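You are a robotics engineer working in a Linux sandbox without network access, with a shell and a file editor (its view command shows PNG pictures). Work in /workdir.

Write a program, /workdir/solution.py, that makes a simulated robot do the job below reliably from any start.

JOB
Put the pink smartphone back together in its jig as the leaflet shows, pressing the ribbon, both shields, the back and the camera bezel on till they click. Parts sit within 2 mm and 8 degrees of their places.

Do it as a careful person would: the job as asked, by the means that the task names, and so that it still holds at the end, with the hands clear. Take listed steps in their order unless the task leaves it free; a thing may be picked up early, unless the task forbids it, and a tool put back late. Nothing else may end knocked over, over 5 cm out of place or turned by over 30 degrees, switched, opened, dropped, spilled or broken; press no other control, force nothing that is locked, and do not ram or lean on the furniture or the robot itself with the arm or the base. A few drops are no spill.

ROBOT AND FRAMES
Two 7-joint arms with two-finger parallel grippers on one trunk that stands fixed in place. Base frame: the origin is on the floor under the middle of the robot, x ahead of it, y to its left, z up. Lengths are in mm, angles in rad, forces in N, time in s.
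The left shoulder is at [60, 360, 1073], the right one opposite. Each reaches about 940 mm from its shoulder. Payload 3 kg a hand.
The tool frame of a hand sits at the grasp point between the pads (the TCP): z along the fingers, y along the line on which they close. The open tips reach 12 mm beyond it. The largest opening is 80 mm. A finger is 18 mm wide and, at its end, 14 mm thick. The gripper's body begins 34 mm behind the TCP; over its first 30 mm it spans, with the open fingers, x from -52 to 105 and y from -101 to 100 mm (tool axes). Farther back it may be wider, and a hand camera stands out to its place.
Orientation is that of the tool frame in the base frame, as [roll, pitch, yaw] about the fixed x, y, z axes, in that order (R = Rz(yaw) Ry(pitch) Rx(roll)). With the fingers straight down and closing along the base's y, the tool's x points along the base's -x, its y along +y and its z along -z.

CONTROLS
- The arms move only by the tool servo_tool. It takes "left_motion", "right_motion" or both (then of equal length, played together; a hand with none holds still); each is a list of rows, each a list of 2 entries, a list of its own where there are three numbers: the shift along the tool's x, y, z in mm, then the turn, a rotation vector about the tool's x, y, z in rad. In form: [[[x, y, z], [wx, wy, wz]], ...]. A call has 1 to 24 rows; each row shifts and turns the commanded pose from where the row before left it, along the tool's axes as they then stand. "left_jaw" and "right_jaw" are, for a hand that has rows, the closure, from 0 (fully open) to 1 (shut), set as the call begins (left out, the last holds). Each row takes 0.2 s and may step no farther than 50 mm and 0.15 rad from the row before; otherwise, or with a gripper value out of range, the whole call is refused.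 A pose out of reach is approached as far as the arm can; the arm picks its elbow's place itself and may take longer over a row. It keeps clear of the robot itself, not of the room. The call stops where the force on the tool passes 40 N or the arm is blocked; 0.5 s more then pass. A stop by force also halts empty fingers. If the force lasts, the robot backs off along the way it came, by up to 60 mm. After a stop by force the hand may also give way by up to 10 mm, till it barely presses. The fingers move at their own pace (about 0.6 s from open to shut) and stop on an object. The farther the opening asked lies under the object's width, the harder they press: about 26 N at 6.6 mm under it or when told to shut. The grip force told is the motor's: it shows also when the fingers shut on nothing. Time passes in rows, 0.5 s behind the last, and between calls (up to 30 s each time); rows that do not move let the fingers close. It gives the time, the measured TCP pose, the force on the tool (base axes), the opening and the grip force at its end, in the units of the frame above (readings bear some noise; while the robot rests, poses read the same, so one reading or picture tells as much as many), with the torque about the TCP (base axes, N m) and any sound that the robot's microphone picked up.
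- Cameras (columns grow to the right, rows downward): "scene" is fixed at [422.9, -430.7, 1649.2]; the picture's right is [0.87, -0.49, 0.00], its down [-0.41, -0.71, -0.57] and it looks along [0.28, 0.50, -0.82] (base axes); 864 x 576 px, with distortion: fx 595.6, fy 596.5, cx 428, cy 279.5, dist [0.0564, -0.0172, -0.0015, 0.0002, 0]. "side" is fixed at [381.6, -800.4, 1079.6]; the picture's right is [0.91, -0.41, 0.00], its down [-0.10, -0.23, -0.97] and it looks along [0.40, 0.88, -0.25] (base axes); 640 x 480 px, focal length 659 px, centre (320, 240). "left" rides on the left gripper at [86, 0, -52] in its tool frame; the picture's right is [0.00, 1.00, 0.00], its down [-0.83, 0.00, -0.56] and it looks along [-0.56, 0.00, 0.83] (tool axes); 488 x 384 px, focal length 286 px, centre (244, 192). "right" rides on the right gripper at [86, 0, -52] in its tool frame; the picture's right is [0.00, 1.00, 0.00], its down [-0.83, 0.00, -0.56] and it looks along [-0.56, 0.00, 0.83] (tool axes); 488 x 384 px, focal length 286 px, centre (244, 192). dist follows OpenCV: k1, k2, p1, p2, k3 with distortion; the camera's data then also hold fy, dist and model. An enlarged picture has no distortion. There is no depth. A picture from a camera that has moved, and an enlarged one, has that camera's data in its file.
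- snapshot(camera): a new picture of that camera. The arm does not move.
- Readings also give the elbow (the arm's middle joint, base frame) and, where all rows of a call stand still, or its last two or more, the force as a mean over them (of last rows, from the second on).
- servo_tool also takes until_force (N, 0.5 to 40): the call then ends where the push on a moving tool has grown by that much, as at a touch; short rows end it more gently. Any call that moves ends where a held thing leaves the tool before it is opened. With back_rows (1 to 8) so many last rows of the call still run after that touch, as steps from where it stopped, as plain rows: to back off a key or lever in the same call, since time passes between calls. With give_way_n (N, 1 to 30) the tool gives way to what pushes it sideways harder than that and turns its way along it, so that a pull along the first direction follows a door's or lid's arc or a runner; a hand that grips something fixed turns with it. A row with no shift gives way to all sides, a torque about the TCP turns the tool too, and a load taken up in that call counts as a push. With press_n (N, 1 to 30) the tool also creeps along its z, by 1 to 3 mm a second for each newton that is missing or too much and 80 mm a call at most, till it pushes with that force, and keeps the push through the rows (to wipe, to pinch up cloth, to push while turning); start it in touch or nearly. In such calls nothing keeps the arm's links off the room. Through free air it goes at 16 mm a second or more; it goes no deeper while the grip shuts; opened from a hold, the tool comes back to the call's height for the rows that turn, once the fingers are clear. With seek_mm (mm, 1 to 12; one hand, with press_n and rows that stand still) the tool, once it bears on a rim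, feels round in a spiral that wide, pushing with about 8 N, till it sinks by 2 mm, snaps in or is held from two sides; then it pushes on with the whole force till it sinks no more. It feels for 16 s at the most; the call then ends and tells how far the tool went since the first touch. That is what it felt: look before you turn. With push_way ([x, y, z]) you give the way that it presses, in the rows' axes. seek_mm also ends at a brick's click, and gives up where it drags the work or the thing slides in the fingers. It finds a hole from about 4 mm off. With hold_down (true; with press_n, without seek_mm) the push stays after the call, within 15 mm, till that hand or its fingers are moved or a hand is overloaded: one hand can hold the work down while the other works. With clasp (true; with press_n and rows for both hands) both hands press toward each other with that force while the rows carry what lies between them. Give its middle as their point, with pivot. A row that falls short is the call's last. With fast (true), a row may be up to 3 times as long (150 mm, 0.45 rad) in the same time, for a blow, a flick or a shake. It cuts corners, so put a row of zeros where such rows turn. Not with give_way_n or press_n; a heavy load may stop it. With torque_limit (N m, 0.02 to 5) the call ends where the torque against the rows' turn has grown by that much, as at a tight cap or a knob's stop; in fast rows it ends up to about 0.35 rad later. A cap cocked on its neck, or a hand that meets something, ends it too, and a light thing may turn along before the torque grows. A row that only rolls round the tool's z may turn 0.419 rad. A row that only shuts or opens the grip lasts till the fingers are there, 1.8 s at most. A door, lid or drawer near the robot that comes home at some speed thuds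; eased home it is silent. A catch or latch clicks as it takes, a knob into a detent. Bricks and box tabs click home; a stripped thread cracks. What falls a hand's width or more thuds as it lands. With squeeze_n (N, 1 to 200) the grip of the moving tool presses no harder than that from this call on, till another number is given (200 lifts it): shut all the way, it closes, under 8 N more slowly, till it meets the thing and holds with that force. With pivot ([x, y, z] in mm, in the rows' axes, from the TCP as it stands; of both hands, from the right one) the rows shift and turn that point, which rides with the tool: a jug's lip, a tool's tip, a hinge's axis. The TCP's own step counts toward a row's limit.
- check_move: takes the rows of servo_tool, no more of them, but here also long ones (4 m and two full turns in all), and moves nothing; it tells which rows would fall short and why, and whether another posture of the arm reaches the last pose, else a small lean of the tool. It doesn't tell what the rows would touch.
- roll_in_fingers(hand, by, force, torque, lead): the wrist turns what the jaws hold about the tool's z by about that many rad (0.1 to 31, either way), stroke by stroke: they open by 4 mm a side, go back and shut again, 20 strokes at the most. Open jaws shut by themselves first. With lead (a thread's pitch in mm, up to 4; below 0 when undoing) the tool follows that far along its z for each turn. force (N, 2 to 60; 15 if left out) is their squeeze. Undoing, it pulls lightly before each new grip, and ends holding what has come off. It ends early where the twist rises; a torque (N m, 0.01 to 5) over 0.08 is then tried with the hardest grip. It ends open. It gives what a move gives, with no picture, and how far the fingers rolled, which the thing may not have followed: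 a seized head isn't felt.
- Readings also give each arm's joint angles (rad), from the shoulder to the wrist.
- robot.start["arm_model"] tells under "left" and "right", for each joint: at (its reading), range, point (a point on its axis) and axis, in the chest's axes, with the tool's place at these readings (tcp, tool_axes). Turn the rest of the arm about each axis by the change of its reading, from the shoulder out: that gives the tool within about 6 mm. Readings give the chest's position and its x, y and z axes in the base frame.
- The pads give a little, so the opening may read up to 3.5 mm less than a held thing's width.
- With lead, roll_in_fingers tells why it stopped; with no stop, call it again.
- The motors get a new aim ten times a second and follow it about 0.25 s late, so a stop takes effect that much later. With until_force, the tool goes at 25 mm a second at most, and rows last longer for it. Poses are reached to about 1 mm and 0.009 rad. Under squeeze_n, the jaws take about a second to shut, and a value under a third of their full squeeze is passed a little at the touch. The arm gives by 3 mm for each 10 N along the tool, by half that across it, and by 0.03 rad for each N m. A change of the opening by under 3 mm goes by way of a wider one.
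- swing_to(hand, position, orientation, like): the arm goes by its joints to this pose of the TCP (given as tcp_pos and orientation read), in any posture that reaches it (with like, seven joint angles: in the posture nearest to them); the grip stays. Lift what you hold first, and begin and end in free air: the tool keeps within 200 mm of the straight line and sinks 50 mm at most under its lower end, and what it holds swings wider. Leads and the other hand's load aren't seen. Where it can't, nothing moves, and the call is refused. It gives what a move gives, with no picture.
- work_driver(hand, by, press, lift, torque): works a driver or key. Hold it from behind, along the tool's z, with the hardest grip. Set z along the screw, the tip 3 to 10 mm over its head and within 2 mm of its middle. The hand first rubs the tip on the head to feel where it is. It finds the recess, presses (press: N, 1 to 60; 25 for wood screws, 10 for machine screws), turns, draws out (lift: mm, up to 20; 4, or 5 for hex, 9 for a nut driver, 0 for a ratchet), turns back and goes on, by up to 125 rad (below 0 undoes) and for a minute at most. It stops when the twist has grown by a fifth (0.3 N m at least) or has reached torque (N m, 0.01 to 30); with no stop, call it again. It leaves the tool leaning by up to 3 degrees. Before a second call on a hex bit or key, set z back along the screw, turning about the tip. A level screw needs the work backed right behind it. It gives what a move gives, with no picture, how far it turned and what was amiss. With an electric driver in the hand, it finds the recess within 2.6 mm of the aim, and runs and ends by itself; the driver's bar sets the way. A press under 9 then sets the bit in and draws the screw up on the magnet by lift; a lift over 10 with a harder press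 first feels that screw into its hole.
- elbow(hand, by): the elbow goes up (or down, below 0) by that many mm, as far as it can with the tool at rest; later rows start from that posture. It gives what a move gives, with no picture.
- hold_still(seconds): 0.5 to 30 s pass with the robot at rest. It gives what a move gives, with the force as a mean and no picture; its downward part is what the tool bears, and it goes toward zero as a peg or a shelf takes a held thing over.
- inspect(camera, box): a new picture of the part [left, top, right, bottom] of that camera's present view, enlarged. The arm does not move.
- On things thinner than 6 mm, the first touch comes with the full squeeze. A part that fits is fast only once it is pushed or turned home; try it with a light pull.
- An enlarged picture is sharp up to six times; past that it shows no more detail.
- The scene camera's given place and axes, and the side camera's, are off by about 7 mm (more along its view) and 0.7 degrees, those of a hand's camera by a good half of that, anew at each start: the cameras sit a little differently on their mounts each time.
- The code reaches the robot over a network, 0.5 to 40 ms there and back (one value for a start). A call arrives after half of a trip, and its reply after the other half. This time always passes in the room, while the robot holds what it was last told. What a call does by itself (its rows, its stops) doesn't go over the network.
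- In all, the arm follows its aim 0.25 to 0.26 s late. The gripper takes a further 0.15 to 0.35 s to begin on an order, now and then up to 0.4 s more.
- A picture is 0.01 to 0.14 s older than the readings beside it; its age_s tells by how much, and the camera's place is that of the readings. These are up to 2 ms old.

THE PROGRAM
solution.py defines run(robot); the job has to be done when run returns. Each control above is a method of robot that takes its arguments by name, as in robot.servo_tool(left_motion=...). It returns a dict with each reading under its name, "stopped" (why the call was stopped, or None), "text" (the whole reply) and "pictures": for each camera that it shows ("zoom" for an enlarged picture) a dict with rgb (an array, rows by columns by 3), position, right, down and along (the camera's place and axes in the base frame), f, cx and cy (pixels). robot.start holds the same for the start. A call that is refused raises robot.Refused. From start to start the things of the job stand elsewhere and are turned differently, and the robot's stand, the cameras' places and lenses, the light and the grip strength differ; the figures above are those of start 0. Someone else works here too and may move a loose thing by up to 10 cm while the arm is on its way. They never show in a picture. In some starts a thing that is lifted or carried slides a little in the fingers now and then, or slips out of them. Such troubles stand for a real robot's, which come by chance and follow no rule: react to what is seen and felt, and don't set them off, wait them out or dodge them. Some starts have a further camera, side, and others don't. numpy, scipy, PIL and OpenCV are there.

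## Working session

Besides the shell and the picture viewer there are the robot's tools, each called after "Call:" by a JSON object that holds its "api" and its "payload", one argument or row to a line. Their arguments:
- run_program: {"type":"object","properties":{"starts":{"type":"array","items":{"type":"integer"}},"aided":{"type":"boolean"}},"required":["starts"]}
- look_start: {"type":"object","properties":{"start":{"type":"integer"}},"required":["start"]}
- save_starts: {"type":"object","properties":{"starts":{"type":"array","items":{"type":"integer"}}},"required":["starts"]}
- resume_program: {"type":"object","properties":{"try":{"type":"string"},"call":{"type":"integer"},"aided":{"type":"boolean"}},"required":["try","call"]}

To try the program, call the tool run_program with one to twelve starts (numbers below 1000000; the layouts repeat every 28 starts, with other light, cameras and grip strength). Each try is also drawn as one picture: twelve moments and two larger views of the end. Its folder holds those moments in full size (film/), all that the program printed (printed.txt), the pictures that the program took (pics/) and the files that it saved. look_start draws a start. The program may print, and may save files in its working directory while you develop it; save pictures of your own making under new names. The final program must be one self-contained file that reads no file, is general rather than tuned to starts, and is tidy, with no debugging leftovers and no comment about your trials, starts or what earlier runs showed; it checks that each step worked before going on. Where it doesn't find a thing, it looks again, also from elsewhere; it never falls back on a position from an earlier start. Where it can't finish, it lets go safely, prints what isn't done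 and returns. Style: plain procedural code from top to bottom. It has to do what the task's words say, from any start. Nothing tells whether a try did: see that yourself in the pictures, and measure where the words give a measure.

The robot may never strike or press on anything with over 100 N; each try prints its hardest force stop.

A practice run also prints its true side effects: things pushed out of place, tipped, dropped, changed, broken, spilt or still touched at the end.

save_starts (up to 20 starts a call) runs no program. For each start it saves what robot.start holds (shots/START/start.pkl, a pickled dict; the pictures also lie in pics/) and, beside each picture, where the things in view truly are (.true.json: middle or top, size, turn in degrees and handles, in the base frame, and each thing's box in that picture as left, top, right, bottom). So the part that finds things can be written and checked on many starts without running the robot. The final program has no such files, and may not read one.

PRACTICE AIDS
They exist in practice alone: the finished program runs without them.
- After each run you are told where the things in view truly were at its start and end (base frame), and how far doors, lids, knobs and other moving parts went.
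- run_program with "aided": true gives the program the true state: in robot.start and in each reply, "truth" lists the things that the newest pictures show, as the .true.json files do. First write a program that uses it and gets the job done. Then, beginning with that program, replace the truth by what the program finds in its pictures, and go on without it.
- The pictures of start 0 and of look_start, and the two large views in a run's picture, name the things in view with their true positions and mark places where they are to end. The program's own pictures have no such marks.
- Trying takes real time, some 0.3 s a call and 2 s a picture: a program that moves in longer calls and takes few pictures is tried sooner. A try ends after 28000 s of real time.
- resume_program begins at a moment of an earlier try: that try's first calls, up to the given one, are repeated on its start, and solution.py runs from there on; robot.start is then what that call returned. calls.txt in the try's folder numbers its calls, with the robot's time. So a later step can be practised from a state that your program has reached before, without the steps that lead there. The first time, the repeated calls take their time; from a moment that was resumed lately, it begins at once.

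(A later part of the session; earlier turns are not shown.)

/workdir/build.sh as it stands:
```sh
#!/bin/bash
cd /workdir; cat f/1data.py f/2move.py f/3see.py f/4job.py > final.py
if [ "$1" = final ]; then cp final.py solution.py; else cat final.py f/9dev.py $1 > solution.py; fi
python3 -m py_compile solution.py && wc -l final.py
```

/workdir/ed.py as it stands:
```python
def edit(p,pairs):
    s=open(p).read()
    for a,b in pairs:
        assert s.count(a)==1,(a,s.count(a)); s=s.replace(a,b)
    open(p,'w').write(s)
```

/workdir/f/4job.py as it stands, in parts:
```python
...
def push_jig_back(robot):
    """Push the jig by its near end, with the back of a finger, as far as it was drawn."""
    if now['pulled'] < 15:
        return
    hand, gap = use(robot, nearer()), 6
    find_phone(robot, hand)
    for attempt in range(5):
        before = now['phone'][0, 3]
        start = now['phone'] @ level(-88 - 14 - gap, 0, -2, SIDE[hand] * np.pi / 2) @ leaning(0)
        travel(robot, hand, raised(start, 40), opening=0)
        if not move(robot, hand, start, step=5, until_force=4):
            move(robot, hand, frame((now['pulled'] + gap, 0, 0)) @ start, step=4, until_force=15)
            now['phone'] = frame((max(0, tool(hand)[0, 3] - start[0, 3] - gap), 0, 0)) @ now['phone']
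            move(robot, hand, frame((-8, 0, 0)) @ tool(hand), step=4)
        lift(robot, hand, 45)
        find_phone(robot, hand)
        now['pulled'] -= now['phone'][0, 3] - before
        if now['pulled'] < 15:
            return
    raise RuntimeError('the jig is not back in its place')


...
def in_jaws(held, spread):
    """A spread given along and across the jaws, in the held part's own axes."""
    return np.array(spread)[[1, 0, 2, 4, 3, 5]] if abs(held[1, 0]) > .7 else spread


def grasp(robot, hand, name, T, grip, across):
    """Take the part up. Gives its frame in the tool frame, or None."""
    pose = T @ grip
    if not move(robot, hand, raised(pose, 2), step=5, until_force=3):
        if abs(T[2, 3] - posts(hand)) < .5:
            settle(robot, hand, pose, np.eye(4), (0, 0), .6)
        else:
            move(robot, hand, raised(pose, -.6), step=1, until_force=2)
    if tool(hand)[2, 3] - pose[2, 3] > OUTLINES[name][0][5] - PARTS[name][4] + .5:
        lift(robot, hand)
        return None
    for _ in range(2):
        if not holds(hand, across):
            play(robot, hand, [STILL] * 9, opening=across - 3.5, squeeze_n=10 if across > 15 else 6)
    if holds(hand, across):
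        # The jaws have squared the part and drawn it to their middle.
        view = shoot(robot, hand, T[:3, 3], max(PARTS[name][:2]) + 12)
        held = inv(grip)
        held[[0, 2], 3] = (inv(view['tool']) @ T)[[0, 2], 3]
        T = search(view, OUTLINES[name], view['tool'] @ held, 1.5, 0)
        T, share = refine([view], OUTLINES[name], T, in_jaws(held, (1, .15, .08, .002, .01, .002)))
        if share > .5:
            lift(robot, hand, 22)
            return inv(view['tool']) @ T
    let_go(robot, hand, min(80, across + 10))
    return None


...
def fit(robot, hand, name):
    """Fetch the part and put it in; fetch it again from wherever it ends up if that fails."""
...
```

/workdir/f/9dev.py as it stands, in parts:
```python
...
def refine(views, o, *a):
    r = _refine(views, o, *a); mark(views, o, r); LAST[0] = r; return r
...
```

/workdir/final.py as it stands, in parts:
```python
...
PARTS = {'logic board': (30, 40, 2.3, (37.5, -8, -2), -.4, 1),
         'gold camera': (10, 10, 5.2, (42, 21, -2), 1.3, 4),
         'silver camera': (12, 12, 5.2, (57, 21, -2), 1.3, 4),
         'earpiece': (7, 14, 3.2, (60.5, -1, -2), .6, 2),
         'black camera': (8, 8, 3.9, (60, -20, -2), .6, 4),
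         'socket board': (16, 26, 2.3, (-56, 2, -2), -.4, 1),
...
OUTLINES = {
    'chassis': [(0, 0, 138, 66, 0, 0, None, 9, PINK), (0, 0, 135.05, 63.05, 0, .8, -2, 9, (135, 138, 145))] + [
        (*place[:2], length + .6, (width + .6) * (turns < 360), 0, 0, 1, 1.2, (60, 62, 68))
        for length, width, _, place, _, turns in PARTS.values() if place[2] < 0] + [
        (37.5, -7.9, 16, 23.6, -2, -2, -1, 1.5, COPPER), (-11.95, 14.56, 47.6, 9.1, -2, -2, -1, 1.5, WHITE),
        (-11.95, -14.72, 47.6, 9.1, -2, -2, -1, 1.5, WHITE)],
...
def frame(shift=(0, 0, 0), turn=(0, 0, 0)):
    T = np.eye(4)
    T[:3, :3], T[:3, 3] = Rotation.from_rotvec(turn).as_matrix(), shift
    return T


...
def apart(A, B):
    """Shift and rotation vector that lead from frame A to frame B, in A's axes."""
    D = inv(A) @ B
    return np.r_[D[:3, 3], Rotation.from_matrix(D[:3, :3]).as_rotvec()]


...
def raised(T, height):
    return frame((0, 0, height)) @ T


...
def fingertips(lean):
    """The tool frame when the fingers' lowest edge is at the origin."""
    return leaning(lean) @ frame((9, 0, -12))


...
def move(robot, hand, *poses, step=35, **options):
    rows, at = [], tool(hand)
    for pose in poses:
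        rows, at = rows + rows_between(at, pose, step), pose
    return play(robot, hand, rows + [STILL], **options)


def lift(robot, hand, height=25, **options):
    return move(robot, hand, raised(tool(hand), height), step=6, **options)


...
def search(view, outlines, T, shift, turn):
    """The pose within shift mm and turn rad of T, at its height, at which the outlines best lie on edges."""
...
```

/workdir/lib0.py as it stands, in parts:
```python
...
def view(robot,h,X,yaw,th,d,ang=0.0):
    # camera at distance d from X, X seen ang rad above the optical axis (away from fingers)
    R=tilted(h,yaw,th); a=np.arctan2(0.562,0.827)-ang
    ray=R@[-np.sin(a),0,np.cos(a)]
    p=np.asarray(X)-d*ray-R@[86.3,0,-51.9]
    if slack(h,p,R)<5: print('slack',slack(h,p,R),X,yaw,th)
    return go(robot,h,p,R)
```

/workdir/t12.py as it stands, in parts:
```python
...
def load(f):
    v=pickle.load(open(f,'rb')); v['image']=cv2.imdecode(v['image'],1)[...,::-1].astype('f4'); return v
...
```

View /workdir/v/a.png

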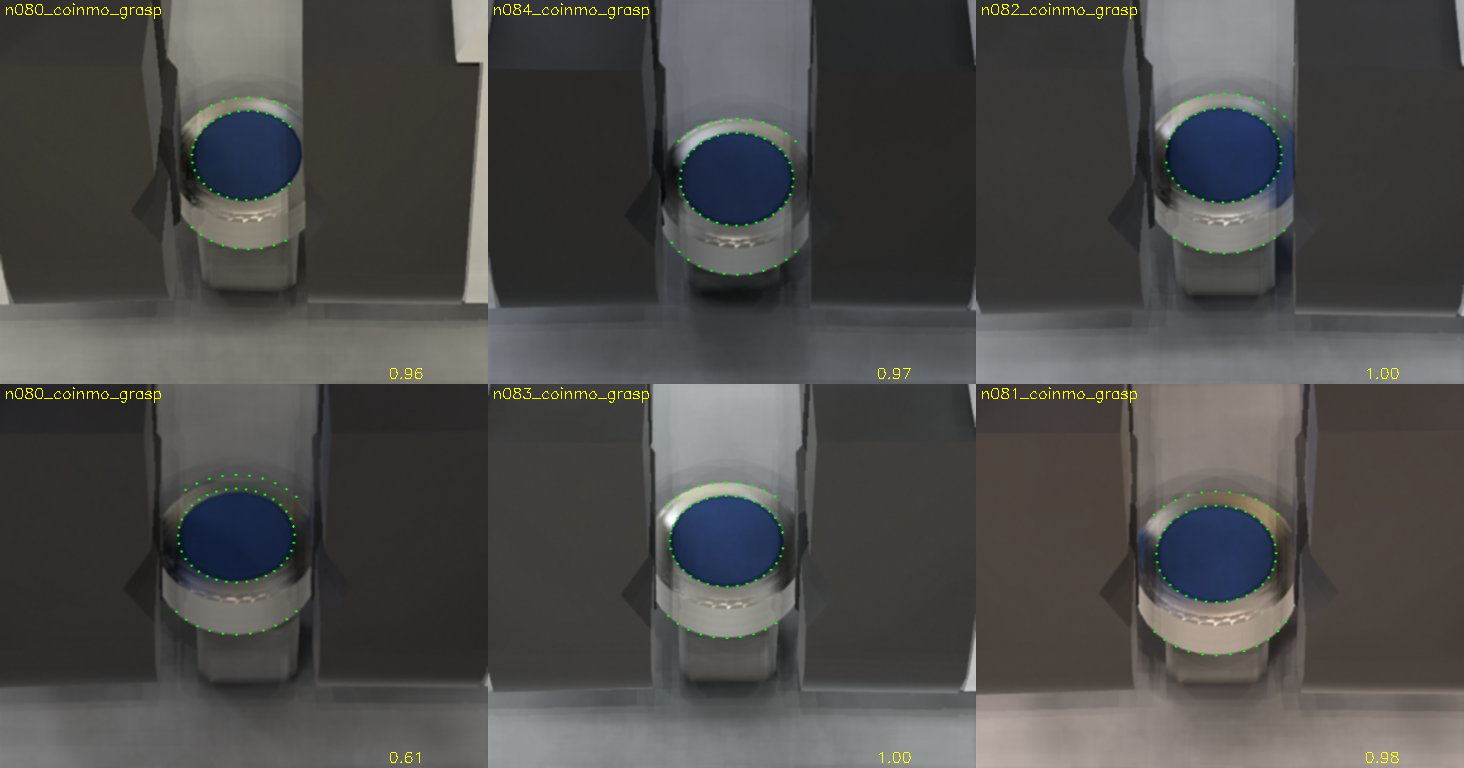

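```bash
cd /workdir && for d in runs/04[68]_start*; do echo $d $(sed -n '/== bezel/,$p' $d/log.txt | grep -c 'stopped in row.* y-\?\(8[0-9]\|9[0-9]\)\.[0-9]> w 0') $(grep push_jig_back $d/log.txt | cut -c1-80); done; grep -h -B1 -A1 'unwind\|park' runs/048*/log.txt | cut -c1-170 | head -40
```

```text
runs/046_start11 1 864 c549 push_jig_back left <764.3 31.4 758.8 y0.4> 2.49
runs/046_start17 0 853 c630 push_jig_back left <821.2 28.4 759.1 y0.9> -0.77
runs/046_start24 1 1026 c774 push_jig_back right <763.5 -20.1 758.8 y0.7> 1.76
runs/046_start34 1 793 c553 push_jig_back right <813.5 -23.5 759.0 y-1.4> 3.25
runs/046_start35 1 741 c505 push_jig_back left <760.3 79.7 759.1 y-0.8> 7.10
runs/046_start37 0
runs/046_start40 0 366 c240 push_jig_back left <764.2 79.4 758.7 y-0.1> 2.18
runs/046_start46 0 886 c610 push_jig_back right <815.6 -22.4 758.9 y-0.9> 0.38
runs/046_start48 0 850 c625 push_jig_back left <764.8 128.9 759.0 y0.6> 1.29
runs/046_start50 2 860 c590 push_jig_back left <766.0 79.8 758.8 y-0.2> 0.76
runs/046_start53 1 852 c606 push_jig_back right <813.2 -21.9 758.8 y-1.0> 4.72
runs/046_start54 1 876 c633 push_jig_back right <763.2 -68.2 758.7 y1.5> 2.41
runs/048_start24 0 890 c652 push_jig_back right <763.9 -17.3 759.2 y-0.6> 3.07
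runs/048_start37 0 804 c565 push_jig_back left <763.3 79.7 758.9 y0.0> 3.08
runs/048_start40 0 749 c509 push_jig_back left <763.7 79.8 759.1 y-0.1> 4.23
runs/048_start56 2 818 c545 push_jig_back left <814.6 79.5 759.3 y1.6> 2.87
runs/048_start57 1 885 c650 push_jig_back right <765.2 -22.7 759.2 y-0.8> 1.21
runs/048_start58 1 807 c563 push_jig_back left <764.5 81.5 759.4 y-0.6> 3.25
runs/048_start59 1 778 c528 push_jig_back left <763.9 27.9 759.1 y-2.2> 2.42
runs/048_start60 0 774 c516 push_jig_back left <766.3 80.1 758.8 y0.1> 2.00
runs/048_start61 0 536 c366 push_jig_back left <813.9 77.9 759.1 y-0.4> 2.26
runs/048_start64 0 810 c574 push_jig_back right <764.2 -20.4 759.3 y-0.3> 2.12
runs/048_start66 0 837 c578 push_jig_back right <762.9 -19.7 759.0 y-0.1> 2.46
runs/048_start69 2 786 c532 push_jig_back right <756.2 -19.7 759.1 y0.8> 11.08
 834 c633  fit None
 838 c635 . park left None
 842 c637 .. sight_phone n143 [0.16 -0.38 0.34 | 0.0 -0.0 0.4] 0.99
--
 831 c632  fit None
 834 c634 . park left None
 838 c636 .. sight_phone n140 [0.46 0.00 0.28 | -0.0 -0.0 -0.1] 1.00
--
 774 c562  fit None
 778 c564 . park left None
 782 c566 .. sight_phone n139 [0.29 -0.63 0.35 | 0.0 0.0 0.7] 0.99
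--
 780 c559  fit None
 784 c561 . park left None
 788 c563 .. sight_phone n139 [0.17 0.08 -0.00 | 0.0 -0.0 0.4] 1.00
--
 730 c514  fit None
 734 c516 . park left None
 738 c518 .. sight_phone n136 [-0.16 -0.45 -0.18 | 0.0 -0.0 0.7] 1.00
```

```bash
cd /workdir && python3 stats.py 048 2>&1 | tail -30; sed -n '/== lower/,/== upper/p' runs/048_start69/log.txt | cut -c1-200
```

```text
logic board   n12 rel z 4.1(3.4..4.9) F>15:0 share 0.88/0.93  med [ 0.11 -0.15  0.07  0.    0.15  0.1 ] mad [0.06 0.24 0.02 0.3  0.22 0.15] 
gold camera   n12 rel z 2.8(2.3..3.2) F>15:3 share 0.84/0.89  med [ 0.14  0.34  0.12  2.15  0.2  -1.05] mad [0.06 0.21 0.04 1.72 0.75 0.83] 
silver camera n12 rel z 2.9(2.4..3.3) F>15:0 share 0.67/0.86  med [ 0.12  0.04  0.14  1.65 -0.45 -0.2 ] mad [0.24 0.1  0.05 1.57 0.45 0.6 ] 
earpiece      n12 rel z 2.8(2.5..3.7) F>15:2 share 0.77/0.85  med [-0.08  0.1   0.17 -0.85  0.9   0.2 ] mad [0.13 0.33 0.08 1.65 0.97 0.6 ] 
      048_start60 F 6.3 at [-0.12  0.26  2.9   0.2 ] -> [  0.53   1.19   0.87   9.4  -12.2   -0.2 ] 0.86
black camera  n11 rel z 3.4(2.3..4.0) F>15:4 share 0.93/0.97  med [ 0.35  0.09  0.08 -0.4  -2.    0.  ] mad [0.22 0.2  0.06 1.5  1.05 0.  ] 
      048_start58 F 17.3 at [ 0.35  0.01  3.42 -0.2 ] -> [ 0.65 -0.49  0.33 -6.3  -8.1   0.  ] 0.93
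socket board  n12 rel z 4.0(3.2..4.3) F>15:0 share 0.83/0.89  med [ 0.12  0.    0.11 -0.1   0.3  -0.05] mad [0.18 0.2  0.06 0.22 0.15 0.23] 
      048_start56 F 9.5 at [-0.22  0.1   3.19 -0.1 ] -> [-0.33  0.24  0.53  0.6   4.9  -0.2 ] 0.92
loudspeaker   n12 rel z 3.0(2.4..4.4) F>15:0 share 0.86/0.87  med [ 0.09 -0.01  0.27  0.3   0.8   0.05] mad [0.18 0.21 0.04 0.3  0.3  0.38] 
coin motor    n11 rel z 2.8(2.5..3.7) F>15:4 share 0.94/0.95  med [ 0.14  0.   -0.09 -0.7   0.1   0.  ] mad [0.15 0.12 0.07 0.45 0.3  0.  ] 
battery       n10 rel z 3.0(2.7..3.7) F>15:0 share 0.83/0.94  med [ 0.04  0.11  0.15 -0.45 -0.25  0.1 ] mad [0.11 0.2  0.06 0.37 0.07 0.08] 
ribbon        n11 rel z 2.4(1.8..2.7) F>15:4 share 0.92/0.98  med [ 0.09  0.1   1.22 -1.3   0.2   0.  ] mad [0.15 0.09 0.2  0.6  0.15 0.15]           
lower shield  n11 rel z 2.3(1.7..2.8) F>15:0 share 0.88/0.91  med [ 0.27  0.08  1.62  0.4  -0.1  -0.2 ] mad [0.12 0.09 0.12 0.15 0.3  0.3 ]     4      
      048_start69 F 10.0 at [-0.1  -0.16  2.64  0.  ] -> [-0.12  0.05  1.73  0.4  -0.1   2.  ] 0.91
upper shield  n11 rel z 3.9(2.5..4.6) F>15:0 share 0.99/1.00  med [0.13 0.02 1.51 0.1  0.   0.  ] mad [0.27 0.11 0.08 0.15 0.15 0.15]          4 
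back          n10 rel z 2.6(1.9..2.8) F>15:0 share 0.93/0.96  med [ 0.   -0.15  0.51  0.45 -0.05 -0.1 ] mad [0.35 0.45 0.05 0.22 0.15 0.15] 4    4  4 4 4 4 4
      048_start69 F 9.5 at [ 0.05 -0.04  2.6  -0.1 ] -> [ 0.3  -0.72  0.66  0.5  -0.1  -0.2 ] 0.97
bezel         n11 rel z 2.5(2.0..3.0) F>15:0 share 0.89/1.00  med [-0.07  0.02  1.16  0.7  -0.2  -0.1 ] mad [0.2  0.15 0.1  1.2  0.15 0.3 ]           
 550 c394  == lower shield
 552 c396 ... recognise n104 (<703.3 -217.7 753.7 y-8.8> 0.95) None
 555 c399 ... measure n105 (<703.5 -217.4 754.9 y-8.8 t0.9> 0.91)
 555 c399 .. examine (<703.6 -217.2 754.9 y-8.6> 60 0.92)
 564 c404 . grasp [0.73 0.02 0.43 | 0.1 -0.0 0.1] w 59.40 10.00 0.88
 566 c406 .. sight_phone n107 [-0.22 -0.20 0.02 | 0.0 0.0 -0.1] 0.97
 569 c408 .. sight_held n108  at [0.28 1.17 7.19 | -0.2 0.1 0.0] 0.91
 569 c408 .. sight_phone n108 [0.05 0.12 -0.00 | -0.0 -0.0 0.0] 0.95
 571 c410 .. settle 2 [-0.07 -0.14 0.21 | -0.2 -0.0 0.1] 
 571 c411 .. sight_held n109  at [-0.10 -0.16 2.64 | -0.2 -0.0 0.0] 0.80
 571 c411 .. sight_phone n109 [-0.20 0.08 0.01 | -0.0 0.0 0.0] 1.00
 574 c413 . deliver True
 576 c415 ... sight_phone n110 [-0.03 -0.15 -0.01 | 0.0 -0.0 0.0] 0.64
 578 c417 ... sight_phone n111 [-0.20 0.36 -0.00 | 0.0 -0.0 0.0] 1.00
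 578 c417 ... measure n111 (<583.6 -21.0 760.9 y2.2> 0.91)
 578 c417 .. inspect_place [-0.12 0.05 1.73 | 0.4 -0.1 2.0]
 588 c420 ... ! snap stopped in row 12 (right hand): the force on the tool changed by as much as was asked; the <583.7 -21.5 775.0 y0.4> w 0.20 F (0.00 0.20 -0.10) 
 590 c421 .. press None
 590 c421 . seat True
 590 c421  fit None
 590 c421  == upper shield
```

```bash
cd /workdir && cat > e51.py <<'EOF'
from ed import edit
edit('f/4job.py', [
('''    pose = T @ grip
    if not move(robot, hand, raised(pose, 2), step=5, until_force=3):''', '''    outlines, pose = OUTLINES[name], T @ grip
    if not move(robot, hand, raised(pose, 2), step=5, until_force=3):'''),
('''> OUTLINES[name][0][5] - PARTS[name][4] + .5:''', '''> outlines[0][5] - PARTS[name][4] + .5:'''),
('''        # The jaws have squared the part and drawn it to their middle.
''', '''        # The jaws have squared the part and drawn it to their middle; failing that, they have tipped it.
'''),
('''        T = search(view, OUTLINES[name], view['tool'] @ held, 1.5, 0)
        T, share = refine([view], OUTLINES[name], T, in_jaws(held, (1, .15, .08, .002, .01, .002)))
        if share > .5:
            lift(robot, hand, 22)
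            return inv(view['tool']) @ T
''', '''        for shift, spread, reaches in ((1.5, (1, .15, .08, .002, .01, .002), (6, 4, 2.5, 2)),
                                       (4, (2, .5, 1.5, .05, .4, .01), (14, 10, 6, 4, 2.5, 2))):
            guess = search(view, outlines, view['tool'] @ held, shift, 0)
            T, share = refine([view], outlines, guess, in_jaws(held, spread), reaches)
            if share > .5:
                lift(robot, hand, 22)
                return inv(view['tool']) @ T
'''),
('''step=4, until_force=15)''', '''step=4, until_force=25)'''),
])
EOF
python3 e51.py && ./build.sh && cat > t16.py <<'EOF'
from t12 import *
v=load('runs/048_start61/n090_coinmo_grasp.pkl'); name='coin motor'; outlines=OUTLINES[name]
T0=load('runs/048_start61/n089_coinmo_examine.pkl')['fits'][name][2]
held=inv(frame((-2.5,0,.6))@fingertips(.25)); held[[0,2],3]=(inv(v['tool'])@T0)[[0,2],3]
print((inv(v['tool'])@T0)[:3,3])
for shift, spread, reaches in ((1.5, (1, .15, .08, .002, .01, .002), (6, 4, 2.5, 2)),(4, (2, .5, 1.5, .05, .4, .01), (14, 10, 6, 4, 2.5, 2))):
    T,share=refine([v],outlines,search(v,outlines,v['tool']@held,shift,0),spread,reaches); print(apart(T0,T),share,(inv(v['tool'])@T)[:3,3])
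EOF
python3 t16.py
```

```text
997 final.py
[-6.81 -0.46 13.54]
[ 1.8   0.46 -0.   -0.   -0.    0.  ] 0.3269230769230769 [-5.06 -0.92 14.  ]
[ 2.99 -0.41 -0.77  0.01  0.05  0.  ] 0.45614035087719296 [-4.11 -0.05 15.03]
```

```bash
cd /workdir && cat > e52.py <<'EOF'
from ed import edit
edit('f/4job.py', [
('''    outlines, pose = OUTLINES[name], T @ grip
    if not move(robot, hand, raised(pose, 2), step=5, until_force=3):''', '''    pose = T @ grip
    if not move(robot, hand, raised(pose, 2), step=5, until_force=3):'''),
('''> outlines[0][5] - PARTS[name][4] + .5:''', '''> OUTLINES[name][0][5] - PARTS[name][4] + .5:'''),
('''        # The jaws have squared the part and drawn it to their middle; failing that, they have tipped it.
''', '''        # The jaws have squared the part and drawn it to their middle.
'''),
('''        for shift, spread, reaches in ((1.5, (1, .15, .08, .002, .01, .002), (6, 4, 2.5, 2)),
                                       (4, (2, .5, 1.5, .05, .4, .01), (14, 10, 6, 4, 2.5, 2))):
            guess = search(view, outlines, view['tool'] @ held, shift, 0)
            T, share = refine([view], outlines, guess, in_jaws(held, spread), reaches)
            if share > .5:
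                lift(robot, hand, 22)
                return inv(view['tool']) @ T
''', '''        T, share = sight_gripped(view, name, held)
        if share > .5:
            lift(robot, hand, 22)
            return inv(view['tool']) @ T
'''),
('''def grasp(robot, hand, name, T, grip, across):
''', '''def sight_gripped(view, name, held):
    """The pose of a part just gripped, and the share of its edges that fit. It may have tipped about the jaws' line."""
    outlines, T = OUTLINES[name], view['tool'] @ held
    fits = [refine([view], outlines, search(view, outlines, T, 1.5, 0), in_jaws(held, (1, .15, .08, .002, .01, .002)))]
    if fits[0][1] < .55:
        fits += [refine([view], outlines, search(view, outlines, T @ frame(turn=tip * held[1, :3]), 4, 0),
                        in_jaws(held, (1, .5, 1, .005, .1, .003)), (10, 6, 4, 2.5, 2)) for tip in (0, -.2, .2)]
    return max(fits, key=lambda fit: fit[1])


def grasp(robot, hand, name, T, grip, across):
'''),
])
EOF
python3 e52.py && ./build.sh && cat > t16.py <<'EOF'
from t12 import *
v=load('runs/048_start61/n090_coinmo_grasp.pkl'); name='coin motor'; outlines=OUTLINES[name]
T0=load('runs/048_start61/n089_coinmo_examine.pkl')['fits'][name][2]
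held=inv(frame((-2.5,0,.6))@fingertips(.25)); held[[0,2],3]=(inv(v['tool'])@T0)[[0,2],3]
T,share=sight_gripped(v,name,held); print(apart(T0,T),share,(inv(v['tool'])@T)[:3,3])
EOF
python3 t16.py
```

```text
1004 final.py
[ 3.16 -0.5   0.73 -0.    0.24  0.  ] 0.9655172413793104 [-3.57  0.03 13.63]
```

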